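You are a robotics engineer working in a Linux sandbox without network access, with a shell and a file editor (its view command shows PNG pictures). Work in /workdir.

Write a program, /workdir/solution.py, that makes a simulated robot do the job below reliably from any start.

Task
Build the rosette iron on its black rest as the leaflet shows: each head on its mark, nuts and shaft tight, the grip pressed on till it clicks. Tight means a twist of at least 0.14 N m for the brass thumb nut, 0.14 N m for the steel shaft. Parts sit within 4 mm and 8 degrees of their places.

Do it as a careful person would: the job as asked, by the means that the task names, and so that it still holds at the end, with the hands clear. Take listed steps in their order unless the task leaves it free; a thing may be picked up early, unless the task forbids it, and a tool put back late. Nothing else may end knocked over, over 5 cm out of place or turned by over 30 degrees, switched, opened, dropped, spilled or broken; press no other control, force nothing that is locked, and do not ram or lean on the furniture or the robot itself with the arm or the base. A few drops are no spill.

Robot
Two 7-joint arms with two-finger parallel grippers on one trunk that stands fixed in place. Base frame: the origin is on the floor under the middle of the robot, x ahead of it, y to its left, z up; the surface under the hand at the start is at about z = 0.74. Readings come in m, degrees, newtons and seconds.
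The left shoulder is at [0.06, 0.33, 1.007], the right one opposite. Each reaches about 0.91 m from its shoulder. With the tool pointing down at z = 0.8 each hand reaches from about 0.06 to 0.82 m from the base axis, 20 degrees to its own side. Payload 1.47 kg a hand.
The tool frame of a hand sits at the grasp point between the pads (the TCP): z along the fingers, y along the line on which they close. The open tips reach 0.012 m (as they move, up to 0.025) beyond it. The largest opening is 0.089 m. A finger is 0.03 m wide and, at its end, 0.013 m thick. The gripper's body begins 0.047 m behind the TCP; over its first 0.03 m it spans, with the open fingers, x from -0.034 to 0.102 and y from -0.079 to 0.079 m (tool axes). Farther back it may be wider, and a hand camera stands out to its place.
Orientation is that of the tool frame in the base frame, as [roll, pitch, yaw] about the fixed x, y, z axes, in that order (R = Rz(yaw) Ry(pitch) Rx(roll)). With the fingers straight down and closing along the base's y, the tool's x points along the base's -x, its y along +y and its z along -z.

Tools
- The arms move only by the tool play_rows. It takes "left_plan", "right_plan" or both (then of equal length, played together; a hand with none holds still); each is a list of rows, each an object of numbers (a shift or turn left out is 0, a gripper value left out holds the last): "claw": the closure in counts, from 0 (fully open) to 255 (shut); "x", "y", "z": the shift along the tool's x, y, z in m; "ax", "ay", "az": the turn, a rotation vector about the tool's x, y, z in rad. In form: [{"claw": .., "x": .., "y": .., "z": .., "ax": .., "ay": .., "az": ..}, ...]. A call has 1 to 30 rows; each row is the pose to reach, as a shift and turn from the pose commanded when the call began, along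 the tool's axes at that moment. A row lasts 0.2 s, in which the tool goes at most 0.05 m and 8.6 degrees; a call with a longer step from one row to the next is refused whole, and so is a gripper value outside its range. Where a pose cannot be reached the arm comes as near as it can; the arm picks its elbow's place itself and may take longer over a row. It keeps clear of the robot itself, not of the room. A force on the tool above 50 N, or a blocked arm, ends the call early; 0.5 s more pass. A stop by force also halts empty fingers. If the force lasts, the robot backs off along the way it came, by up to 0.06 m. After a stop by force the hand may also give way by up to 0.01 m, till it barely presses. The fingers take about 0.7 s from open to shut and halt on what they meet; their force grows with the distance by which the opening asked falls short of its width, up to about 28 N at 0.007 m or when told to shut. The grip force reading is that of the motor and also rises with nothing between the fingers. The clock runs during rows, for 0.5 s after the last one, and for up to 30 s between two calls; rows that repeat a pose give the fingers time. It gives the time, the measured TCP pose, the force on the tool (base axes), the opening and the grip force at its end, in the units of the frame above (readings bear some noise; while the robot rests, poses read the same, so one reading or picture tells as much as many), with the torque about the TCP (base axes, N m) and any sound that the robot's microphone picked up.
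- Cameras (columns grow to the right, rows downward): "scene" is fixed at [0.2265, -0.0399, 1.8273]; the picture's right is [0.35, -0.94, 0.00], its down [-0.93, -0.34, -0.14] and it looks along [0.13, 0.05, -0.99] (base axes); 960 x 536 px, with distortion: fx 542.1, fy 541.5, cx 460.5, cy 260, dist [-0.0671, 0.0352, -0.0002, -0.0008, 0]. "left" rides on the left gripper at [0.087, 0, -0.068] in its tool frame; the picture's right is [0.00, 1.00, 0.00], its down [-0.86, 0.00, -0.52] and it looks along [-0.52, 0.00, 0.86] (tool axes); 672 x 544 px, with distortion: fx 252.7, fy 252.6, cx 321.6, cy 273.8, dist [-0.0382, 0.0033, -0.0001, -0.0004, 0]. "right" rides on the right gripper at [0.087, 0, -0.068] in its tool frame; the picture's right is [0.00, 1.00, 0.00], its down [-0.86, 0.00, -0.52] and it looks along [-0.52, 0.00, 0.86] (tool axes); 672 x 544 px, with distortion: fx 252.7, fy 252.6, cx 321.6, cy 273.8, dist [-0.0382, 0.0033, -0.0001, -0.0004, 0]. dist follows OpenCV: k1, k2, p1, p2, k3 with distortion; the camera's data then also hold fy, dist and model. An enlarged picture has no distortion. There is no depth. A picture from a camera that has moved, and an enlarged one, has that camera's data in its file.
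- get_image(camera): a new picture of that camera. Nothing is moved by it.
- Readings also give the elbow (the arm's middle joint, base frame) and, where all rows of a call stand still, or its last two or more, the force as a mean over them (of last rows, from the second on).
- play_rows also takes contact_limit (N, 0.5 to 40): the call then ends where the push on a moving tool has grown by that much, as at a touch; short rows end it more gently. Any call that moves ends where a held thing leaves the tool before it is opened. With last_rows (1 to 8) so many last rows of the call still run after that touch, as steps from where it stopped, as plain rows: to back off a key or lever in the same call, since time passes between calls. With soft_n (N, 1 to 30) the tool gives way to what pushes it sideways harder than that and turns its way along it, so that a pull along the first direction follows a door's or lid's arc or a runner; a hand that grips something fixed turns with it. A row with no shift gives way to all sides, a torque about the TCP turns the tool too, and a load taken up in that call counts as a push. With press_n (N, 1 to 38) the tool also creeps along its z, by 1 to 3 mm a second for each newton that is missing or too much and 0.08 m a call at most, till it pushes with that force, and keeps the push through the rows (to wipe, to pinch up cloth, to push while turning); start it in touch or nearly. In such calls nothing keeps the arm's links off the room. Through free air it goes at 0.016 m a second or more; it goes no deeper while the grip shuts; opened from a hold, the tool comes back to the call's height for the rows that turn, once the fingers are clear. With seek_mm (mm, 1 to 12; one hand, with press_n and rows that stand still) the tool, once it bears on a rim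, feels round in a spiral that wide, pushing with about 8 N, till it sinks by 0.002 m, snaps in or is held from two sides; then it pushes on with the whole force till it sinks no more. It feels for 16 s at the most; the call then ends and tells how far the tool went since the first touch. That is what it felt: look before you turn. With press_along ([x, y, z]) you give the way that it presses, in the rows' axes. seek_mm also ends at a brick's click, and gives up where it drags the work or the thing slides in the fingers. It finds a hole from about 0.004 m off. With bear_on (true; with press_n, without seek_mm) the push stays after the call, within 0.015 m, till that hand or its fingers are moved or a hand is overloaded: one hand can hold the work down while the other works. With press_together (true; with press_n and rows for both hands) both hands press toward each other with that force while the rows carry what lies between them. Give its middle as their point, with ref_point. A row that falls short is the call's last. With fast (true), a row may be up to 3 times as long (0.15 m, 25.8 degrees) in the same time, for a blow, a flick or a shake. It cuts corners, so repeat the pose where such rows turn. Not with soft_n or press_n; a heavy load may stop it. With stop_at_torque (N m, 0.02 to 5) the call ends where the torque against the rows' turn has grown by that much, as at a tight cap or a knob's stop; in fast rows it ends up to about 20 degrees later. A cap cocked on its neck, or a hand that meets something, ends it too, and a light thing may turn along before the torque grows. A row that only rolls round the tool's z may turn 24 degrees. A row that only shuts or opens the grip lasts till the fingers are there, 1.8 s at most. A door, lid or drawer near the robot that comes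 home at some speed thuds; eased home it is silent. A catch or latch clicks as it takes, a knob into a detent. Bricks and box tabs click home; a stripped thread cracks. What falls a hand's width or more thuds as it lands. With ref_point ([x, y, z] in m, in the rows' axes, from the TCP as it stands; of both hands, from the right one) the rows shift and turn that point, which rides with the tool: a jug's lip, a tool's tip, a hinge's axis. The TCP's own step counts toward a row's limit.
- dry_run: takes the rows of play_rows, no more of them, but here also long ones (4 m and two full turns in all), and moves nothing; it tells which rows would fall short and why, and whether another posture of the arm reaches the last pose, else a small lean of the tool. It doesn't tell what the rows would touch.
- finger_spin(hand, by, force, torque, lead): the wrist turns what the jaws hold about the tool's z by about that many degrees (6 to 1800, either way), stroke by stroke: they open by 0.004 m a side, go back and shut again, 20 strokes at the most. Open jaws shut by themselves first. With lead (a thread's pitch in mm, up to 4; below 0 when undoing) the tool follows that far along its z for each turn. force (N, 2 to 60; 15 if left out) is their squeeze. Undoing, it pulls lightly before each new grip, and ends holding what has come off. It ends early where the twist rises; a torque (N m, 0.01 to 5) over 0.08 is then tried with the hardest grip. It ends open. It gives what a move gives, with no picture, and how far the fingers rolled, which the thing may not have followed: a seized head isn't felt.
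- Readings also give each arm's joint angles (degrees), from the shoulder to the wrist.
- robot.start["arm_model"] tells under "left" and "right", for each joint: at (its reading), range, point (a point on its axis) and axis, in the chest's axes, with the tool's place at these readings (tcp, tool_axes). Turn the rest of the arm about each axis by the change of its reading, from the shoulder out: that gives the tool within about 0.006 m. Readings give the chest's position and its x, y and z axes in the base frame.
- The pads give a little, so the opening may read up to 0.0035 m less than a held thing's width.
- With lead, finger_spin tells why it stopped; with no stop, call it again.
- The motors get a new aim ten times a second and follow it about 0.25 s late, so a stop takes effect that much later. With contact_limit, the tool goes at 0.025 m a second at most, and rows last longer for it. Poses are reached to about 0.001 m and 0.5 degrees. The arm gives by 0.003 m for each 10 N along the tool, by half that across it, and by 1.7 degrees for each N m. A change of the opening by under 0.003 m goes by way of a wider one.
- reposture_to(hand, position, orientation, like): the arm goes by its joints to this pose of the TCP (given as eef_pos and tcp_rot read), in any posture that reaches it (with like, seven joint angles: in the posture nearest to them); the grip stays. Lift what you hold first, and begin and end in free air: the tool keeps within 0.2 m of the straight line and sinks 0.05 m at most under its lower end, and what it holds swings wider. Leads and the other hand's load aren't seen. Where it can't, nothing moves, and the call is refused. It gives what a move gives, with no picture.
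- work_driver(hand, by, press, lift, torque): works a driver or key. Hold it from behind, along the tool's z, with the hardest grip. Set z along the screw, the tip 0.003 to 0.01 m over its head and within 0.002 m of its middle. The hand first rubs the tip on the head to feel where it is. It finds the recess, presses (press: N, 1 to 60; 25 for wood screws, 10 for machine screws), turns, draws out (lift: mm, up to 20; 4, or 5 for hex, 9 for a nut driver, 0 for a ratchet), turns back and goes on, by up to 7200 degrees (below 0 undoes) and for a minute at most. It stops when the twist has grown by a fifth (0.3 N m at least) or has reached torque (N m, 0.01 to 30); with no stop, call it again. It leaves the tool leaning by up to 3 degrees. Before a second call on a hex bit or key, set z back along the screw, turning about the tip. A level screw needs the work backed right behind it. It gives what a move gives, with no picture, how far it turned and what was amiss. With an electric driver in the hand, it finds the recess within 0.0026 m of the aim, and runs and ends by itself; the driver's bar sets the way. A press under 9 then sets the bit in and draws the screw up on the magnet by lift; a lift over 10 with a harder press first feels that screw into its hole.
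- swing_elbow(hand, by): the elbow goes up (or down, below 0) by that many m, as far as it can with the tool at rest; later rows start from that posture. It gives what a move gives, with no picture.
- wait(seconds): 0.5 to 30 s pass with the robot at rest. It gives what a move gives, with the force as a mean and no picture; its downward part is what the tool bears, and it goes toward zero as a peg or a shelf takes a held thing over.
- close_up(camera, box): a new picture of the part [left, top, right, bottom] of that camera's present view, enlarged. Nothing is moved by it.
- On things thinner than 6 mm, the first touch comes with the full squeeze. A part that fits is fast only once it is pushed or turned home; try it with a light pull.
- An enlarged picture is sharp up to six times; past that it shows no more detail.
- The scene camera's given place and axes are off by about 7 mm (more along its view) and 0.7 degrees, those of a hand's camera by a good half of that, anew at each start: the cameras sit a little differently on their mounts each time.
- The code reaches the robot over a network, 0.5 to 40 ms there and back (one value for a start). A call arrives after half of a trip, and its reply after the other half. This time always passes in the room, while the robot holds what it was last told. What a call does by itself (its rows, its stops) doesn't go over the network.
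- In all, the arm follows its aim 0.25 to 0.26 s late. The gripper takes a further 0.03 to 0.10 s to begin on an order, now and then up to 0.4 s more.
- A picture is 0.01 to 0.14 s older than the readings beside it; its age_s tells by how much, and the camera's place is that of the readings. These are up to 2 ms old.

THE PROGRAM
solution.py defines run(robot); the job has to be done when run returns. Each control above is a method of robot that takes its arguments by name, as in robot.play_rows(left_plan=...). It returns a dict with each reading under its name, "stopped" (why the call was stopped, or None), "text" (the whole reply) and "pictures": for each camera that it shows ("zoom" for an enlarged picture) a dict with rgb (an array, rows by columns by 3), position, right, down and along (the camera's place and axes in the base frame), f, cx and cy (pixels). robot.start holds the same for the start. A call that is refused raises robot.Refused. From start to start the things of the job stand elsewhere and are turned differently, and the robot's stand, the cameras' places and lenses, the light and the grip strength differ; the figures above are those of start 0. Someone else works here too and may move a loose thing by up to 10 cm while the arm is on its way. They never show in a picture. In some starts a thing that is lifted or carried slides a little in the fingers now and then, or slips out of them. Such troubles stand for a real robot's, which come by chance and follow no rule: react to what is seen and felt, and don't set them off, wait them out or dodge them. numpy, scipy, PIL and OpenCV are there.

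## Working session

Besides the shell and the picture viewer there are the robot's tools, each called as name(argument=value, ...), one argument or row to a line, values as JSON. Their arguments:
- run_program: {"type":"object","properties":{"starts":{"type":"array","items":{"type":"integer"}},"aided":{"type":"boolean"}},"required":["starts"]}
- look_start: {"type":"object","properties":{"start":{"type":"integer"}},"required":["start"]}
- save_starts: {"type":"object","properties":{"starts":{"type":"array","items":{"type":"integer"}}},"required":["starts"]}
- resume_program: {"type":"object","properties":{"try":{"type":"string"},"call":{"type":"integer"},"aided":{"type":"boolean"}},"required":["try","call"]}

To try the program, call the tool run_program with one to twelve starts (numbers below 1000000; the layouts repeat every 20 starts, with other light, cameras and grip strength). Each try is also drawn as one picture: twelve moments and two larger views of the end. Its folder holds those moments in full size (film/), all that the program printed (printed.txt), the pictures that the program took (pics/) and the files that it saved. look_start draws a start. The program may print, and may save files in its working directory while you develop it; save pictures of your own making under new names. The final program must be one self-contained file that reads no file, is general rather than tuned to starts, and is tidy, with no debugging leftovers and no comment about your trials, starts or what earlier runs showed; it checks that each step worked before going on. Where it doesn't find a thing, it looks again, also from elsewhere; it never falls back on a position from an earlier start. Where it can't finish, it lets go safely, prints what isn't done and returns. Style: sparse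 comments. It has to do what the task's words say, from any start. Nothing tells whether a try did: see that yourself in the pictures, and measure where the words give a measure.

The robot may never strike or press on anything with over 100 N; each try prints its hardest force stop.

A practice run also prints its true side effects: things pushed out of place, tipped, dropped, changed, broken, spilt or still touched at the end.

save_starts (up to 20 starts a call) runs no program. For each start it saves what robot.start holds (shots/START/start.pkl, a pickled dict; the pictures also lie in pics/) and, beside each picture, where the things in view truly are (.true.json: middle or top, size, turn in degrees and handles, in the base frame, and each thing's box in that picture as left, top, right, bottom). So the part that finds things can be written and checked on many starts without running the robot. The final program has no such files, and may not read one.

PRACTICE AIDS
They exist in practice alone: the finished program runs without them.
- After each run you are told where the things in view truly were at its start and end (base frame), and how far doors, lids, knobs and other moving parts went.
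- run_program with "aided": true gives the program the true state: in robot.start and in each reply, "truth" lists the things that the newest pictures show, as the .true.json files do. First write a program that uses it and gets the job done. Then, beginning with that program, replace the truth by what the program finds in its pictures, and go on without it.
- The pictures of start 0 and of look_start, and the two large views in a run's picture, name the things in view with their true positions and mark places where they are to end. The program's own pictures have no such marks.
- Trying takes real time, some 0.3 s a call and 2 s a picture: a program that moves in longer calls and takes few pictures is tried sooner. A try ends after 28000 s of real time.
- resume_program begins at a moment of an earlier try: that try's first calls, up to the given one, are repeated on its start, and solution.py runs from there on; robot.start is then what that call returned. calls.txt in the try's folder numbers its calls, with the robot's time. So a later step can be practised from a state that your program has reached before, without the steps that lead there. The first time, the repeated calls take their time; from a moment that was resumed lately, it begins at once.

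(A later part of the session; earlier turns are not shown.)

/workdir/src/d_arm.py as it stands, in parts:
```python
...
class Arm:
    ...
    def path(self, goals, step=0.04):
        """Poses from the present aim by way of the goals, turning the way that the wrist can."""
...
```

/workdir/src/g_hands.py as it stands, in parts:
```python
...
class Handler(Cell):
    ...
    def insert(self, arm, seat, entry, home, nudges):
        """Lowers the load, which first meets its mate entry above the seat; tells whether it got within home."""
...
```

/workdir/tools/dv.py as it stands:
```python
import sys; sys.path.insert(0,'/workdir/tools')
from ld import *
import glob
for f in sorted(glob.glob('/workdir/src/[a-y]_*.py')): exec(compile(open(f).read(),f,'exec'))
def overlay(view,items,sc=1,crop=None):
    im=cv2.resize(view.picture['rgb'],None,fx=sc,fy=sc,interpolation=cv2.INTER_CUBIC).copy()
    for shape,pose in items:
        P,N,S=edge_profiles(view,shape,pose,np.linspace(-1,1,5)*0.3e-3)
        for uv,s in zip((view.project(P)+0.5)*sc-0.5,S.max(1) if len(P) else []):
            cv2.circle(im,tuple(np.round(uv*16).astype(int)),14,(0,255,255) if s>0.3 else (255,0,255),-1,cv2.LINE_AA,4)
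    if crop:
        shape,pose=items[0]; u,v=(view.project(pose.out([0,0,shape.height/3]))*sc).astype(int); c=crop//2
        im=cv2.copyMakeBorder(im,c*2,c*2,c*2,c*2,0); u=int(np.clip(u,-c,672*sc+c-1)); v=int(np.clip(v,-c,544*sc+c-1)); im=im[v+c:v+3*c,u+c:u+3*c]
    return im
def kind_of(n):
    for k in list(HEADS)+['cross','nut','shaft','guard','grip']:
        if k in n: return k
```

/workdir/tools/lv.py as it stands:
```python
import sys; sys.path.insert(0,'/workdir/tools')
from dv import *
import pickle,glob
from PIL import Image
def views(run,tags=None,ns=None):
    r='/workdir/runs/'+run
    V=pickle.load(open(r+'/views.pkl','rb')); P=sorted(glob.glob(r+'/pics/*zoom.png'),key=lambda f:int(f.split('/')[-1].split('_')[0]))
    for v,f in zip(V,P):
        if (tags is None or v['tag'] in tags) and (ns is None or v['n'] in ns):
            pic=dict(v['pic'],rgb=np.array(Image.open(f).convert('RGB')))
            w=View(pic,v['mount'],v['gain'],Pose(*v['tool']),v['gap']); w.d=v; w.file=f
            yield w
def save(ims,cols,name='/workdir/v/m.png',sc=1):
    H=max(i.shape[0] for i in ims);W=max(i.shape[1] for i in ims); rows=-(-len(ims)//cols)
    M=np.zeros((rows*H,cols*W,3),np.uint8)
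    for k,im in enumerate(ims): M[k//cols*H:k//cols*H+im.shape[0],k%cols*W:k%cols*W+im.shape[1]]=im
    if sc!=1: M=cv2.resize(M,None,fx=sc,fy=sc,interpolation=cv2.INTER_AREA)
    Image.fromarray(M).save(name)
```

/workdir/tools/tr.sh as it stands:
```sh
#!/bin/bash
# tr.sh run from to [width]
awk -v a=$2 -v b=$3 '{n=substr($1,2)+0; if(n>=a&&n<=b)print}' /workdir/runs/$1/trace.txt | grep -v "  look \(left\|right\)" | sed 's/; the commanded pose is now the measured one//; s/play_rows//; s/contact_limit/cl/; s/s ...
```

```bash
cd /workdir; python3 - <<'E'
import re,glob
w=lambda a:int((a+180)%360-180)
for f in sorted(glob.glob('runs/013*/trace.txt')):
    cur=None
    for l in open(f):
        m=re.search(r'PEEK (.*?) (\[.*)',l)
        if m:
            T=eval(m[2]); h=[t for t in T if t[0].endswith('hea')]; n=[t for t in T if t[0].endswith('nut')]
            if 'start' in m[1]:
                if cur: print(cur)
                cur=f[9:16]+' '+m[1]+': '; y0=h[0][2] if h else 0
            elif h and n: cur+=f"{w(h[0][2]-y0)}({n[0][1][2]*1e3-805:.0f}) "
    if cur: print(cur)
E
grep -h finger_spin runs/012_start22/trace.txt runs/013_start34/trace.txt | cut -c1-330 | head -12
```

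```text
start21 variant 0 start: -2(5) -3(5) -3(4) -12(3) -12(3) -16(3) -20(2) -24(2) -24(2) -27(2) -28(1) -30(1) -30(1) -31(1) -31(1) -37(1) 
start21 variant 1 start: 0(5) 0(5) 2(5) 2(5) 
start21 variant 2 start: -81(6) 56(5) 14(5) -25(4) -31(4) -38(3) -85(3) -145(2) 169(1) 153(1) 146(0) 145(0) 145(0) 144(0) 
start22 variant 0 start: -3(5) -6(5) -8(4) -14(3) -16(3) -17(3) -21(3) -21(3) -26(3) -27(3) -33(2) -33(2) -40(2) -46(1) -46(1) -58(1) 
start22 variant 1 start: 0(5) 3(5) 4(5) 6(5) 
start23 variant 0 start: 
start23 variant 1 start: 
start23 variant 2 start: 
start23 variant 3 start: 
start26 variant 0 start: -1(5) -1(5) -2(4) -2(3) -2(3) -2(2) -3(2) -3(2) -3(2) -2(2) -3(1) -9(1) 
start26 variant 1 start: -1(5) -1(5) 
start26 variant 2 start: -26(5) -52(5) -80(5) -92(4) -94(4) -102(2) -128(2) -158(1) -171(1) -174(1) -173(1) -172(1) 
start26 variant 3 start: -55(5) -84(4) -141(3) -152(1) -161(1) -163(1) 
start26 variant 4 start: 
start29 variant 0 start: -2(5) -2(5) -2(4) -5(4) -8(4) -13(3) -13(3) -14(3) -16(3) -19(3) -19(3) -39(7) 
start29 variant 1 start: 
start29 variant 2 start: -94(6) 138(5) 96(5) -20(4) -79(4) -85(3) 176(3) 160(2) 27(2) -106(2) -146(1) 177(1) 177(2) 178(1) 177(1) 
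start29 variant 3 start: 
start29 variant 4 start: 
start33 variant 0 start: -6(5) -6(5) -6(5) -6(5) -7(4) 
start33 variant 1 start: 0(5) 0(5) 
start33 variant 2 start: -24(5) -90(5) 109(5) 58(4) -25(4) 142(4) -91(4) -152(3) 70(3) 37(2) -153(2) -13(2) -118(2) 63(1) 
start33 variant 3 start: -151(5) 85(4) -27(3) -64(2) -159(1) 176(1) 177(1) 
start33 variant 4 start: 
start34 variant 0 start: -1(5) -2(5) -3(4) -7(4) -7(4) -8(3) -8(3) -11(3) -12(3) -14(3) -14(3) -14(3) -19(2) -20(2) -20(2) -20(2) -21(2) -23(2) -23(2) -35(1) -38(1) -40(1) -40(1) -41(1) -43(1) -43(1) 
start34 variant 1 start: -8(5) 
start34 variant 2 start: -24(5) -24(5) -25(4) -26(3) -27(3) -29(2) -29(1) -31(1) -43(0) 118(0) -108(0) -160(0) -160(0) -161(0) 
start34 variant 3 start: 5(6) -23(6) 6(5) 35(5) -21(5) -37(5) 52(4) 149(4) 
start34 variant 4 start: 
[139 307]      l finger_spin 0 {'by': 1800, 'lead': 1.0, 'torque': 0.2} [489.7  30.3 828.2] [-179.9, 0.5, 133.9] F [-0.7, 0.2, -0.5] Mz 0.01 gap 0.0315 q [-14, 32, 54, 114, -33, 51, -169] fingers rolled: 1170.0 | strokes: 7
[140 375]      l finger_spin 0 {'by': 1800, 'lead': 1.0, 'torque': 0.2} [489.6  31.9 826.8] [-179.7, -0.2, 133.4] F [0.3, 0.4, -0.2] Mz 0.0 gap 0.0315 q [-10, 30, 49, 113, -30, 50, -172] fingers rolled: 1080.0 | strokes: 7
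[141 426]      l finger_spin 0 {'by': 1800, 'lead': 1.0, 'torque': 0.2} [489.3  32.4 826.5] [179.1, 0.3, -62.8] F [-0.3, -0.8, 1.2] Mz -0.01 gap 0.0322 q [16, 22, 20, 114, -10, 46, -22] fingers rolled: 545.0 | strokes: 6 | stopped: the twist at the wrist rose to the torque asked for
[162 517]      l finger_spin 0 {'by': 1800, 'lead': 1.0, 'torque': 0.2} [408.4  30.8 828.1] [179.1, 0.1, 119.3] F [0.3, -0.4, 0.0] Mz 0.02 gap 0.0316 q [-25, 25, 67, 128, -34, 46, -175] fingers rolled: 1080.0 | strokes: 7
[163 585]      l finger_spin 0 {'by': 1800, 'lead': 1.0, 'torque': 0.2} [408.7  31.7 825.8] [179.3, 0.7, 118.1] F [-0.3, 0.6, -0.1] Mz 0.01 gap 0.0316 q [-26, 26, 69, 129, -36, 46, -175] fingers rolled: 1080.0 | strokes: 7
[164 617]      l finger_spin 0 {'by': 1800, 'lead': 1.0, 'torque': 0.2} [408.9  31.6 825. ] [-179.6, 0.9, -164.1] F [-0.1, 0.2, 1.4] Mz 0.01 gap 0.0311 q [-8, 15, 49, 130, -18, 40, -110] fingers rolled: 302.0 | strokes: 4 | stopped: the twist at the wrist rose to the torque asked for
[182 708]      r finger_spin 0 {'by': 1800, 'lead': 1.0, 'torque': 0.2} [490.  -50.3 830.5] [179.4, 0.5, -130.9] F [-0.3, -0.8, 1.1] Mz 0.01 gap 0.0316 q [40, 18, -7, 118, 4, 44, 161] fingers rolled: 1030.0 | strokes: 7
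[183 775]      r finger_spin 0 {'by': 1800, 'lead': 1.0, 'torque': 0.2} [490.8 -50.6 829.3] [-179.6, 0.7, -130.9] F [0.1, 0.5, -0.3] Mz 0.02 gap 0.0316 q [42, 18, -10, 118, 4, 43, 161] fingers rolled: 1080.0 | strokes: 7
[184 806]      r finger_spin 0 {'by': 1800, 'lead': 1.0, 'torque': 0.2} [490.6 -51.1 829.4] [-179.6, -0.1, -50.2] F [0.2, -0.3, 0.5] Mz 0.01 gap 0.0316 q [31, 18, 2, 118, -1, 44, 84] fingers rolled: 132.0 | strokes: 4 | stopped: the twist at the wrist rose to the torque asked for
[396 699]      r finger_spin 0 {'by': 450, 'lead': 1.0, 'torque': 0.2} [461.1  49.3 831.3] [-179.9, -0.3, -0.6] F [0.4, -0.8, 0.5] Mz -0.02 gap 0.0317 q [54, 25, -12, 108, 6, 48, 40] fingers rolled: 450.0 | strokes: 4
[398 728]      r finger_spin 0 {'by': 450, 'lead': 1.0, 'torque': 0.2} [461.   49.1 831. ] [179.6, -0.1, -90.5] F [-0.5, -0.6, 0.7] Mz 0.0 gap 0.0317 q [63, 27, -22, 107, 13, 49, 125] fingers rolled: 450.0 | strokes: 4
[400 763]      r finger_spin 0 {'by': 450, 'lead': 1.0, 'torque': 0.2} [461.4  51.4 831.3] [179.8, 0.2, -0.9] F [0.4, -0.2, -1.0] Mz 0.02 gap 0.0317 q [54, 26, -11, 107, 7, 49, 40] fingers rolled: 450.0 | strokes: 4
```

```bash
cd /workdir; n=$(grep "SCREW shaft" runs/014_start46/trace.txt | sed 's/\[\([0-9]*\) .*/\1/'); tools/tr.sh 014_start46 $((n-1)) $((n+24)) 190 | sed 's/q \[.*\] //'; for s in 40 41 44 47 50 53 58; do grep -A40 "SCREW shaft" runs/014_start$s/trace.txt | grep PEEK | python3 -c "
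import sys,re
print([ (m[1],[(t[1][2],t[2]) for t in eval(m[2]) if t[0].endswith('sha')]) for l in sys.stdin for m in [re.search(r'PEEK (.*?) (\[.*)',l)]])"; done
```

```text
[354 690] r 3 [397. -9.8 890.1] [179.7, 0.5, 105.0] F [-0.6, 0.2, -1.2] Mz 0.01 gap 0.0127 
[355 692] r 7 {'cl': 3} [398.4 -10.3 881.1] [179.7, 0.5, 105.0] F [0.2, 0.4, 0.4] Mz 0.03 gap 0.0127 stop 7 : TOUCH got
[355 692] inserted True off [ 1.2 -0.3 4.9] yaw -0.2 tilt 0.2
[355 692] SCREW shaft push 2 jaws [0. 0.47 0. ]
[356 692] PEEK start [('steelcro', [0.399, -0.011, 0.81], -180.0, 0), ('steelsha', [0.399, -0.011, 0.869], -57.0, 0), ('ironres', [0.4, -0.01, 0.746], -90.0, 0)]
[357 693] r 1 [398.4 -10.3 881.1] [179.7, 0.5, 105.0] F [0.4, -0.5, -0.2] Mz -0.01 gap 0.0221 
[358 694] r 4 [398.2 -10.8 879.7] [-180.0, 0.1, 105.0] F [-0.6, 0.1, -0.7] Mz 0.03 gap 0.0221 
[359 696] r 6 [398.8 -10.8 879.4] [179.8, 0.2, -166.1] F [-0.4, 0.9, 0.4] Mz 0.0 gap 0.0221 
[360 700] r 16 {'stop_at_torque': 0.09} [398.7 -10.4 878.6] [179.9, 0.2, -106.5] F [-1.5, 2.6, -0.1] Mz 0.01 gap 0.0127 
[361 701] r 3 [399.1 -11.2 879.4] [179.9, 0.2, -106.6] F [-0.9, -0.3, 0.1] Mz 0.03 gap 0.022 
[362 705] r 15 [398.8 -10.7 879.5] [-180.0, -0.1, -166.5] F [0.4, 0.4, 0.2] Mz -0.02 gap 0.022 
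[363 709] r 16 {'stop_at_torque': 0.09} [398.7 -10.6 878.5] [179.9, 0.0, -106.9] F [-1.2, 2.1, 2.9] Mz 0.02 gap 0.0129 
[364 710] r 3 [398.6 -10.9 879.1] [179.9, 0.0, -106.9] F [0.3, -0.4, 0.0] Mz -0.02 gap 0.0218 
[365 714] r 15 [398.4 -11.3 879.2] [-179.9, 0.1, -166.6] F [-0.1, 0.5, 0.1] Mz -0.01 gap 0.0218 
[366 718] r 16 {'stop_at_torque': 0.09} [398.5 -11. 878. ] [-180.0, 0.1, -106.9] F [-0.3, 0.1, -0.1] Mz -0.04 gap 0.0128 
[367 719] r 3 [398.5 -11.1 880.4] [-180.0, 0.1, -106.8] F [-0.2, -0.4, -0.5] Mz -0.03 gap 0.022 
[368 719] PEEK 3 [('steelcro', [0.399, -0.011, 0.81], -180.0, 0), ('steelsha', [0.399, -0.011, 0.866], 123.0, 0), ('ironres', [0.4, -0.01, 0.746], -90.0, 0)]
[369 723] r 15 [398.4 -10.8 879. ] [179.7, 0.1, -166.5] F [-0.8, 0.6, 0.1] Mz 0.02 gap 0.022 
[370 727] r 16 {'stop_at_torque': 0.09} [398.4 -10.5 878.4] [179.9, 0.0, -107.0] F [-0.2, 0.4, -0.4] Mz -0.03 gap 0.0127 
[371 728] r 3 [398.7 -10.8 879.4] [179.9, 0.0, -106.9] F [0.6, -0.8, -0.8] Mz 0.0 gap 0.0219 
[372 731] r 15 [398.9 -11.8 879.9] [-179.9, 0.2, -166.7] F [-0.4, 0.5, 0.1] Mz 0.0 gap 0.0219 
[373 735] r 16 {'stop_at_torque': 0.09} [398.7 -11. 879. ] [179.9, -0.1, -32.7] F [0.9, 0.9, -0.5] Mz -0.01 gap 0.0128 stop 15 : the torque grew by the amount 
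[374 736] r 3 [398.4 -10.9 880.1] [179.9, -0.1, -32.7] F [-0.1, -0.3, 0.5] Mz -0.03 gap 0.0221 
[375 736] PEEK 5 stop [('steelcro', [0.398, -0.011, 0.81], -180.0, 0), ('steelsha', [0.398, -0.011, 0.864], -46.0, 0), ('ironres', [0.4, -0.01, 0.746], -90.0, 0)]
[376 738] r 3 [398.6 -10.9 880.2] [179.9, -0.1, -12.4] F [-0.1, 0.3, -0.1] Mz 0.0 gap 0.0221 
[377 743] r 19 {'stop_at_torque': 0.2} [397.7 -9.8 879.4] [-179.9, -0.3, -60.6] F [0.4, 0.3, -0.1] Mz 0.08 gap 0.0125 
[378 744] r 3 [397.7 -9.8 879.4] [-179.9, -0.3, -60.6] F [-0.2, 0.2, 0.1] Mz 0.0 gap 0.0221 
[379 744] PEEK 6 [('steelcro', [0.398, -0.011, 0.81], -180.0, 0), ('steelsha', [0.398, -0.011, 0.864], -46.0, 0), ('ironres', [0.4, -0.01, 0.746], -90.0, 0)]
[('start', [(0.869, -60.0)]), ('3 ', [(0.866, 120.0)]), ('5 stop', [(0.864, -50.0)]), ('6 ', [(0.864, -51.0)]), ('end', [(0.864, -51.0)])]
[('start', [(0.869, -73.0)]), ('3 ', [(0.866, 107.0)]), ('5 stop', [(0.864, -62.0)]), ('6 ', [(0.864, -62.0)]), ('end', [(0.864, -62.0)])]
[('start', [(0.869, -60.0)]), ('3 ', [(0.866, 120.0)]), ('5 stop', [(0.864, -46.0)]), ('6 ', [(0.864, -47.0)]), ('end', [(0.864, -47.0)])]
[('start', [(0.869, -75.0)]), ('3 ', [(0.866, 108.0)]), ('5 stop', [(0.864, -64.0)]), ('6 ', [(0.864, -64.0)]), ('end', [(0.864, -64.0)])]
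[('start', [(0.869, -60.0)]), ('3 ', [(0.866, 118.0)]), ('5 stop', [(0.864, -47.0)]), ('6 ', [(0.864, -47.0)]), ('end', [(0.864, -47.0)])]
[('start', [(0.869, -60.0)]), ('3 ', [(0.866, 118.0)]), ('5 stop', [(0.864, -49.0)]), ('6 ', [(0.864, -49.0)]), ('end', [(0.864, -49.0)])]
[('start', [(0.869, -59.0)]), ('3 ', [(0.866, 119.0)]), ('5 stop', [(0.864, -48.0)]), ('6 ', [(0.864, -48.0)]), ('end', [(0.864, -48.0)])]
```

```bash
cd /workdir; python3 - <<'E'
import re,glob
w=lambda a:int((a+180)%360-180)
out=[]
for f in sorted(glob.glob('runs/014*/trace.txt')):
    cur=None
    for l in open(f):
        m=re.search(r'PEEK (.*?) (\[.*)',l)
        if m:
            T=eval(m[2]); h=[t for t in T if t[0].endswith('hea')]; n=[t for t in T if t[0].endswith('nut')]
            if not(h and n): continue
            rel=n[0][2]-h[0][2]
            if m[1]=='start': cur=[]; r0=rel; out.append(cur)
            elif m[1].strip() in('6','8 stop','9 stop','10 stop'): cur.append(w(rel-r0))
print(out)
E
python3 - <<'E'
import sys; sys.path.insert(0,'/workdir/tools')
from lv import *
ims=[]
for v in views('014_start46',['screw_shaft','peek','press_grip']):
    if v.d['n'] in (356,379) or v.d['tag']!='peek': ims.append(v.picture['rgb'])
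for v in views('014_start46',['pick']):
    if 345<v.d['n']<356: ims.append(v.picture['rgb'])
for v in views('014_start46',['peek']):
    if len(ims)<6 and v.d['n']>200: ims.append(v.picture['rgb'])
save(ims,3,sc=0.75)
E
```

```text
[[7, -10, -17, -17], [38, -20, -21, -22], [4, -9, -16, -17], [18, -10, -16, -18], [17, -20, -20, -20], [36, -18, -18, -20], [5, -8, -16, -17], [7, -14, -16, -17], [6, -17, -19, -19], [3, -11, -17, -18], [18, 2, -15, -18], [10, -11, -16, -17], [5, -12, -16, -17], [5, -10, -17, -18], [0, -1, -16, -17], [9, -10, -16, -18], [8, -11, -17, -18], [10, 3, -16, -17], [11, -10, -15, -17], [1, -18, -18, -19], [17, -17, -17, -18], [13, 13, -15], [20, -10, -16, -16], [19, -15, -16, -17], [36, 5, -16, -17], [48, -19, -19, -20], [8, -14, -16, -18], [4, -12, -16, -17], [15, -11, -16, -18], [34, -19, -20, -20], [3, -9, -17, -19], [14, 3, -16, -18], [10, -10, -16, -18], [10, -9, -16, -18], [17, -14, -16, -19], [7, -13, -17, -18], [7, -12, -16, -17], [16, -9, -16, -17], [70], [4, -12, -15, -18], [15, -9, -16, -18], [33]]
```

View /workdir/v/m.png

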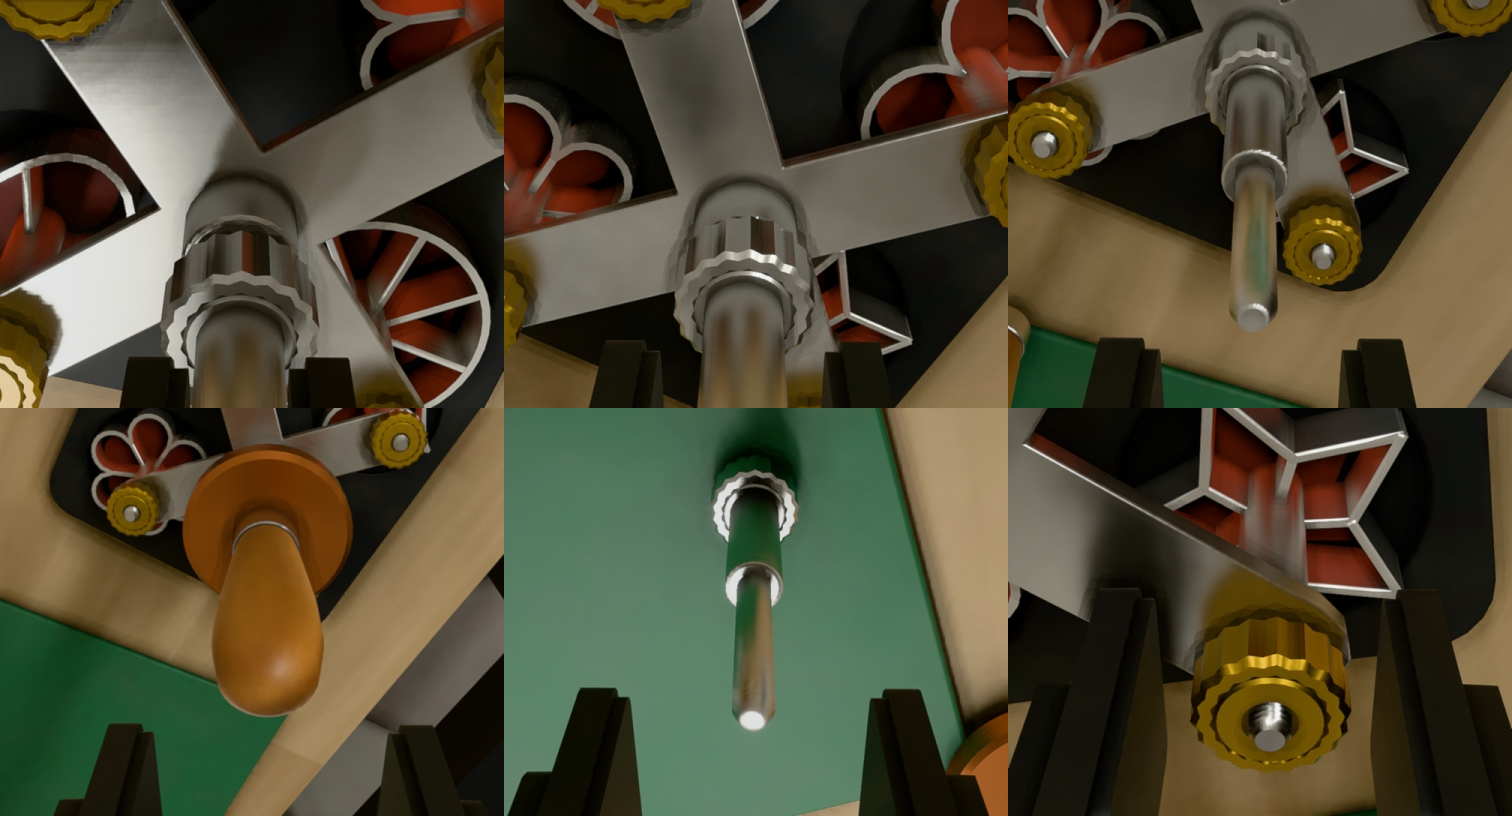

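```bash
cd /workdir; cat > tools/ev.sh <<'E'
#!/bin/bash
# ev.sh run from to : events only
/workdir/tools/tr.sh $1 $2 $3 400 | grep -v "^\[[0-9 ]*\] [lr] " | grep -v " prior \| stock \|insert at" | cut -c1-${4:-170}
E
chmod +x tools/ev.sh; tools/ev.sh 014_start59 190 420 230 | grep -v "PEEK [0-9]\|locate\|DONE" | sed "s/('steelcro[^)]*), //; s/, ('ironres[^)]*)//" | head -60
```

```text
[235 429] PEEK end [('starhea', [0.364, 0.131, 0.782], -91.0, 0), ('thumbnut', [0.361, 0.13, 0.805], 152.0, 180)]
[236 429] STEP the nut on the flower head
[240 434] measure nut [568.8 -5.5 739.8] yaw 0.8 tilt 0.0 score 0.33 ERR [-0.2 0.5 -0.2] tyaw 0.0 ttilt 0
[245 445] hold nut [ 0.2 0.6 27.2] yaw -89.9 tilt 179.6 score 0.40 ERR [-0.5 0.3 -0.6] tyaw -0.0 ttilt 0
[247 449] inserted True off [-0.2 -0.7 6.2] yaw -0.0 tilt 0.0
[247 449] SCREW flower nut push 9 jaws [0. 0.61 0. ]
[248 449] PEEK start [('flowehea', [0.441, 0.13, 0.782], 150.0, 0), ('thumbnut', [0.441, 0.13, 0.811], 132.0, 0)]
[287 533] PEEK end [('flowehea', [0.44, 0.13, 0.782], 149.0, 0), ('thumbnut', [0.44, 0.13, 0.805], 113.0, 0)]
[288 533] STEP the nut on the heart head
[292 538] measure nut [280.8 41.3 739.9] yaw 0.4 tilt 0.0 score 0.34 ERR [-0.2 0.3 -0.1] tyaw -0.0 ttilt 0
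[298 553] hold nut [ 0.6 0.6 27.4] yaw -165.0 tilt 179.7 score 0.37 ERR [-0.7 0.7 0.5] tyaw -0.0 ttilt 0
[300 557] inserted True off [-0.2 0.6 6.2] yaw -0.1 tilt 0.0
[300 557] SCREW heart nut push 12 jaws [0. 0.58 0. ]
[301 557] PEEK start [('hearthea', [0.356, 0.05, 0.782], -90.0, 0), ('thumbnut', [0.361, 0.05, 0.811], -177.0, 0)]
[340 642] PEEK end [('hearthea', [0.356, 0.051, 0.782], -99.0, 0), ('thumbnut', [0.361, 0.05, 0.805], 156.0, 0)]
[341 642] STEP the nut on the wheel head
[346 652] measure nut [ 578.2 -118.2 746.1] yaw 0.4 tilt 45.4 score 0.34 ERR [0.4 0.2 0.3] tyaw 0.0 ttilt 44
[351 669] TROUBLE the right arm did not get through: stop 15 : the force on the tool passed its limit at 50 N (the readings are from after the stop)
[352 671] TROUBLE the right arm did not get through: stop 7 : the held thing left the tool
[359 682] measure nut [524.4 17. 741. ] yaw -0.2 tilt 0.0 score 0.33 ERR [ 0.4 -0. 1. ] tyaw 0.0 ttilt 180
[364 694] hold nut [-9.7 0.2 27. ] yaw -74.8 tilt 179.6 score 0.32 ERR [ 0.3 -0.3 -0.1] tyaw 0.0 ttilt 180
[369 700] inserted False off [-0.1 0. 25.7] yaw -0.1 tilt 0.2
[371 701] hold nut [-10. 0.1 27.1] yaw -74.8 tilt 179.5 score 0.32 ERR [0.7 0.3 0.4] tyaw 0.0 ttilt 178
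[388 725] inserted False off [-1. 0.1 26.1] yaw 0.1 tilt 0.0
[390 726] hold nut [-10. 0.2 27.2] yaw -74.8 tilt 179.4 score 0.17 ERR [ 0.7 -0.2 0.3] tyaw 0.0 ttilt 178
[415 754] inserted False off [-0.8 -2. 25.8] yaw 0.1 tilt 0.1
[415 754] TROUBLE the nut did not go home
```

```bash
cd /workdir; ls; wc -l src/* exp/* tools/*; cat src/a_shapes.py
```

```text
cal10.pkl
cal2.pkl
exp
pics
runs
shots
solution.py
src
start0
tools
v
   214 src/a_shapes.py
   160 src/b_vision.py
   215 src/c_find.py
   224 src/d_arm.py
   131 src/e_bench.py
   151 src/f_cell.py
   235 src/g_hands.py
   169 src/h_job.py
    71 src/z_dev.py
   114 exp/base.py
    25 exp/e1.py
    23 exp/e2.py
    25 exp/e3.py
    30 exp/e4.py
    20 exp/e5.py
    23 exp/e6.py
    43 exp/e7.py
    55 exp/e8.py
    60 exp/x1.py
    27 exp/x2.py
     6 tools/build.sh
    49 tools/cal0.py
    17 tools/dv.py
     3 tools/ev.sh
    17 tools/ld.py
    12 tools/lm.py
    18 tools/lv.py
    27 tools/meas.py
    15 tools/mont.py
    18 tools/ortho0.py
    25 tools/scr.py
     6 tools/sub.py
    16 tools/t_cal.py
    37 tools/t_det.py
    26 tools/t_plan.py
     3 tools/tr.sh
  2310 total
"""Builds the rosette iron on its rest: heads, cross, thumb nuts, shaft, guard and grip."""
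from collections import namedtuple
from contextlib import suppress
from functools import cached_property
from itertools import product

import cv2
import numpy as np
from scipy.optimize import least_squares
from scipy.spatial.transform import Rotation

MM = 0.001
DEG = np.pi / 180
UP = np.array([0.0, 0.0, 1.0])
BENCH, POCKETS = 0.740, 0.7489
HEADS = ('flower', 'wheel', 'star', 'heart')


class Trouble(Exception):
    """A step did not work."""


def turn(vector):
    return Rotation.from_rotvec(vector).as_matrix()


def turn_of(matrix):
    return Rotation.from_matrix(matrix).as_rotvec()


def unit(v):
    return v / np.maximum(np.linalg.norm(v, axis=-1, keepdims=True), 1e-12)


def wrap(angle, period=360):
    return (angle + period / 2) % period - period / 2


def polar(r, angle):
    return np.stack([r * np.cos(angle), r * np.sin(angle)], -1)


def distances(a, b):
    return np.linalg.norm(np.asarray(a)[:, None, :2] - np.asarray(b)[None, :, :2], axis=2)


class Pose:
    def __init__(self, p, R=None):
        self.p = np.array(p, float)
        self.R = np.eye(3) if R is None else R

    def __mul__(self, other):
        return Pose(self.p + self.R @ other.p, self.R @ other.R)

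    def inverse(self):
        return Pose(-self.R.T @ self.p, self.R.T)

    def out(self, points):
        return np.asarray(points) @ self.R.T + self.p

    def into(self, points):
        return (np.asarray(points) - self.p) @ self.R

    def raised(self, dz):
        return Pose(self.p + dz * UP, self.R)

    def spun(self, degrees):
        return Pose(self.p, self.R @ turn(UP * degrees * DEG))

    @property
    def yaw(self):
        return np.arctan2(self.R[1, 0], self.R[0, 0]) / DEG

    @property
    def tilt(self):
        return np.arccos(np.clip(self.R[2, 2], -1, 1)) / DEG


def upright(p, yaw=0.0):
    return Pose(p).spun(yaw)


def pointing_down(p, yaw, lean=0.0):
    """A tool pose; a lean above 0 swings the fingers toward the camera's side."""
    return Pose(p, turn(UP * yaw * DEG) @ np.diag([1.0, -1, -1]) @ turn([0, lean * DEG, 0]))


# ---------------------------------------------------------------- the parts, in mm

def circle(r, centre=(0, 0)):
    return polar(r, np.linspace(0, 2 * np.pi, 73)) + centre


def head_outline(kind):
    """Centre line of the rim, and the outer ends of the spokes."""
    a = np.linspace(0, 2 * np.pi, 361)
    if kind == 'flower':
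        return polar(15.4 + 13.5 * np.abs(np.cos(3 * a)) ** 0.5, a), polar(17, np.arange(30, 360, 60) * DEG)
    if kind == 'wheel':
        return circle(28.95), polar(28, np.arange(0, 360, 45) * DEG)
    if kind == 'star':
        corners = polar(np.resize([28.95, 14.5], 11), np.arange(11) * 36 * DEG)
        return corners, corners[1::2]
    length = 13 * np.cos(a) - 5 * np.cos(2 * a) - 2 * np.cos(3 * a) - np.cos(4 * a)
    return np.c_[1.67 * length - 1.1, 27.85 * np.sin(a) ** 3], np.array([[-6, 21], [-6, -21]])


def resample(line, step):
    line = np.asarray(line, float)
    run = np.r_[0, np.cumsum(np.linalg.norm(np.diff(line, axis=0), axis=1))]
    marks = np.linspace(0, run[-1], max(2, int(round(run[-1] / step)) + 1))
    ends = np.stack([np.interp(marks, run, column) for column in line.T], -1)
    return (ends[1:] + ends[:-1]) / 2, unit(np.diff(ends, axis=0))


class Shape:
    """A turned body (z, r) with sharp edges on level faces."""

    def __init__(self, profile, period=None, reach=None, sides=(0, 0)):
        self.profile = np.array(profile, float) * MM
        self.height = self.profile[-1, 0]
        self.reach = self.profile[:, 1].max() if reach is None else reach * MM
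        self.period = period
        self.edges = np.zeros((0, 7))
        spots, slopes = resample(self.profile, 2 * MM)
        keep = (slopes[:, 0] > 0.5) & (spots[:, 0] > sides[0] * MM) & (spots[:, 0] < sides[1] * MM)
        self.sides = np.c_[spots[keep], slopes[keep, 1] / slopes[keep, 0]]

    def edge(self, line, z, grey=True, offset=0.0, step=1.5):
        """An edge whose face lies to the left of the line; grey faces are bare steel."""
        spots, along = resample(line, step)
        spots = spots + offset * np.c_[along[:, 1], -along[:, 0]]
        n = len(spots)
        rows = np.c_[spots * MM, np.full(n, z * MM), along, np.zeros(n), np.full(n, grey)]
        self.edges = np.vstack([self.edges, rows])
        return self

    @cached_property
    def cloud(self):
        spots = np.vstack([resample(np.vstack([self.profile, [self.height, 0]]), 3 * MM)[0], self.profile])
        rings = [np.c_[circle(r)[::2], np.full(37, z)] for z, r in spots]
        return np.vstack(rings + [self.edges[:, :3]])

    def inside(self, points):
        r = np.interp(points[..., 2], *self.profile.T, left=0, right=0)
        return np.hypot(points[..., 0], points[..., 1]) < r - 0.25 * MM

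    def contour(self, eye):
        """Visible edge points from eye, the normals of their sight planes, and their greyness."""
        points, along, grey = self.edges[:, :3], self.edges[:, 3:6], self.edges[:, 6]
        normals = unit(np.cross(along, eye - points))
        grey = grey * (eye[2] > points[:, 2])
        z, r, slope = self.sides.T
        cosine = (r + slope * (eye[2] - z)) / max(np.hypot(eye[0], eye[1]), 1e-6)
        ok = np.abs(cosine) < 0.98
        for sign in (-1, 1):
            angle = np.arctan2(eye[1], eye[0]) + sign * np.arccos(cosine[ok])
            points = np.vstack([points, np.c_[polar(r[ok], angle), z[ok]]])
            normals = np.vstack([normals, unit(np.c_[polar(1, angle), -slope[ok]])])
            grey = np.r_[grey, np.zeros(ok.sum())]
        steps = np.r_[1, 2, 3:70:3][:, None] * MM
        seen = ~self.inside(points[:, None] + steps * unit(eye - points)[:, None]).any(1)
        return points[seen], normals[seen], grey[seen]


def head_shape(kind):
    period = {'flower': 60, 'wheel': 45, 'star': 72, 'heart': 360}[kind]
    shape = Shape([(0, 6), (45.9, 6), (46, 3), (64.5, 3), (66, 1.8)], period, 30, (24, 46))
    rim, spokes = head_outline(kind)
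    for line in [rim] + [np.array([7 * unit(end), end - unit(end)]) for end in spokes]:
        shape.edge(line, 14, offset=0.9, step=2).edge(line[::-1], 14, offset=0.9, step=2)
    return shape.edge(circle(5.9), 46, step=1).edge(circle(1.9), 66, grey=False, step=0.6)


def cross_shape():
    shape = Shape([(0, 10), (17.9, 10), (18, 4), (28.5, 4), (30, 3)], 90, 67)
    end = polar(10.3, np.linspace(-90, 90, 7) * DEG) + [56.57, 0]
    for angle in (45, 135, 225, 315):
        R = turn(UP * angle * DEG)[:2, :2]
        shape.edge(np.vstack([[12, -10.3], end, [12, 10.3]]) @ R.T, 4, step=2.5)
        shape.edge(circle(4.25, [56.57, 0])[::-1] @ R.T, 4, step=1.2)
    return shape.edge(circle(9.8), 18, grey=False)


def turned_shapes():
    nut = Shape([(0, 7.3), (0.7, 8), (2.3, 8), (2.4, 9.8), (3.2, 10.6), (11.2, 10.6), (12, 9.8)], sides=(1, 11))
    for r, z in ((3.75, 0), (7.2, 0), (8, 2.3), (10.6, 3.2), (10.6, 11.2), (9.8, 12), (7.2, 12), (3.75, 12)):
        nut.edge(circle(r), z, grey=False, step=0.5 if r < 8 else 1)
    shaft = Shape([(0, 11.5), (14, 11.5), (14.1, 8.5), (15, 8.5), (15.1, 6.5), (55.5, 6.5), (55.6, 3.8), (99, 3.8),
                   (102, 2.3)], sides=(1, 99))
    shaft.edge(circle(11.5), 13.8, step=1).edge(circle(6.5), 55.5, step=0.8).edge(circle(2.3), 102, step=0.6)
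    rod = Shape([(0, 0), (66, 0), (66.1, 3.8), (99, 3.8), (102, 2.3)], sides=(68, 99))
    rod.edge(circle(2.3), 102, step=0.5).edge(circle(3.8), 99, grey=False, step=0.8)
    guard = Shape([(0, 28), (8, 28), (10, 26)], sides=(0, 8))
    for r, z in ((28, 0), (28, 8), (26, 10)):
        guard.edge(circle(r), z, grey=False, step=2)
    guard.edge(circle(4.45), 10, grey=False, step=0.6)
    grip = Shape([(0, 10.4), (11.5, 10.4), (11.6, 9.5), (30, 11.7), (45, 13), (64.5, 13.5), (76, 11.5), (84, 5.5)],
                 sides=(1, 84))
    for r, z in ((10.4, 0), (10.2, 11.5), (11.5, 76)):
        grip.edge(circle(r), z, grey=False, step=1.2)
    return {'nut': nut, 'shaft': shaft, 'rod': rod, 'guard': guard, 'grip': grip}


def marks_shape():
    shape = Shape([(0, 0), (0.1, 0)], 360, 113)
    for kind, seat in SEATS.items():
        shape.edge(0.85 * head_outline(kind)[0] + seat.p[:2] / MM, 0, grey=False)
    return shape


SEATS = {kind: Pose([x * MM, y * MM, 0]) for kind, (x, y) in zip(HEADS, ((40, 40), (40, -40), (-40, 40), (-40, -40)))}
MARKS = marks_shape()
SHAPES = {kind: head_shape(kind) for kind in HEADS} | {'cross': cross_shape()} | turned_shapes()
```

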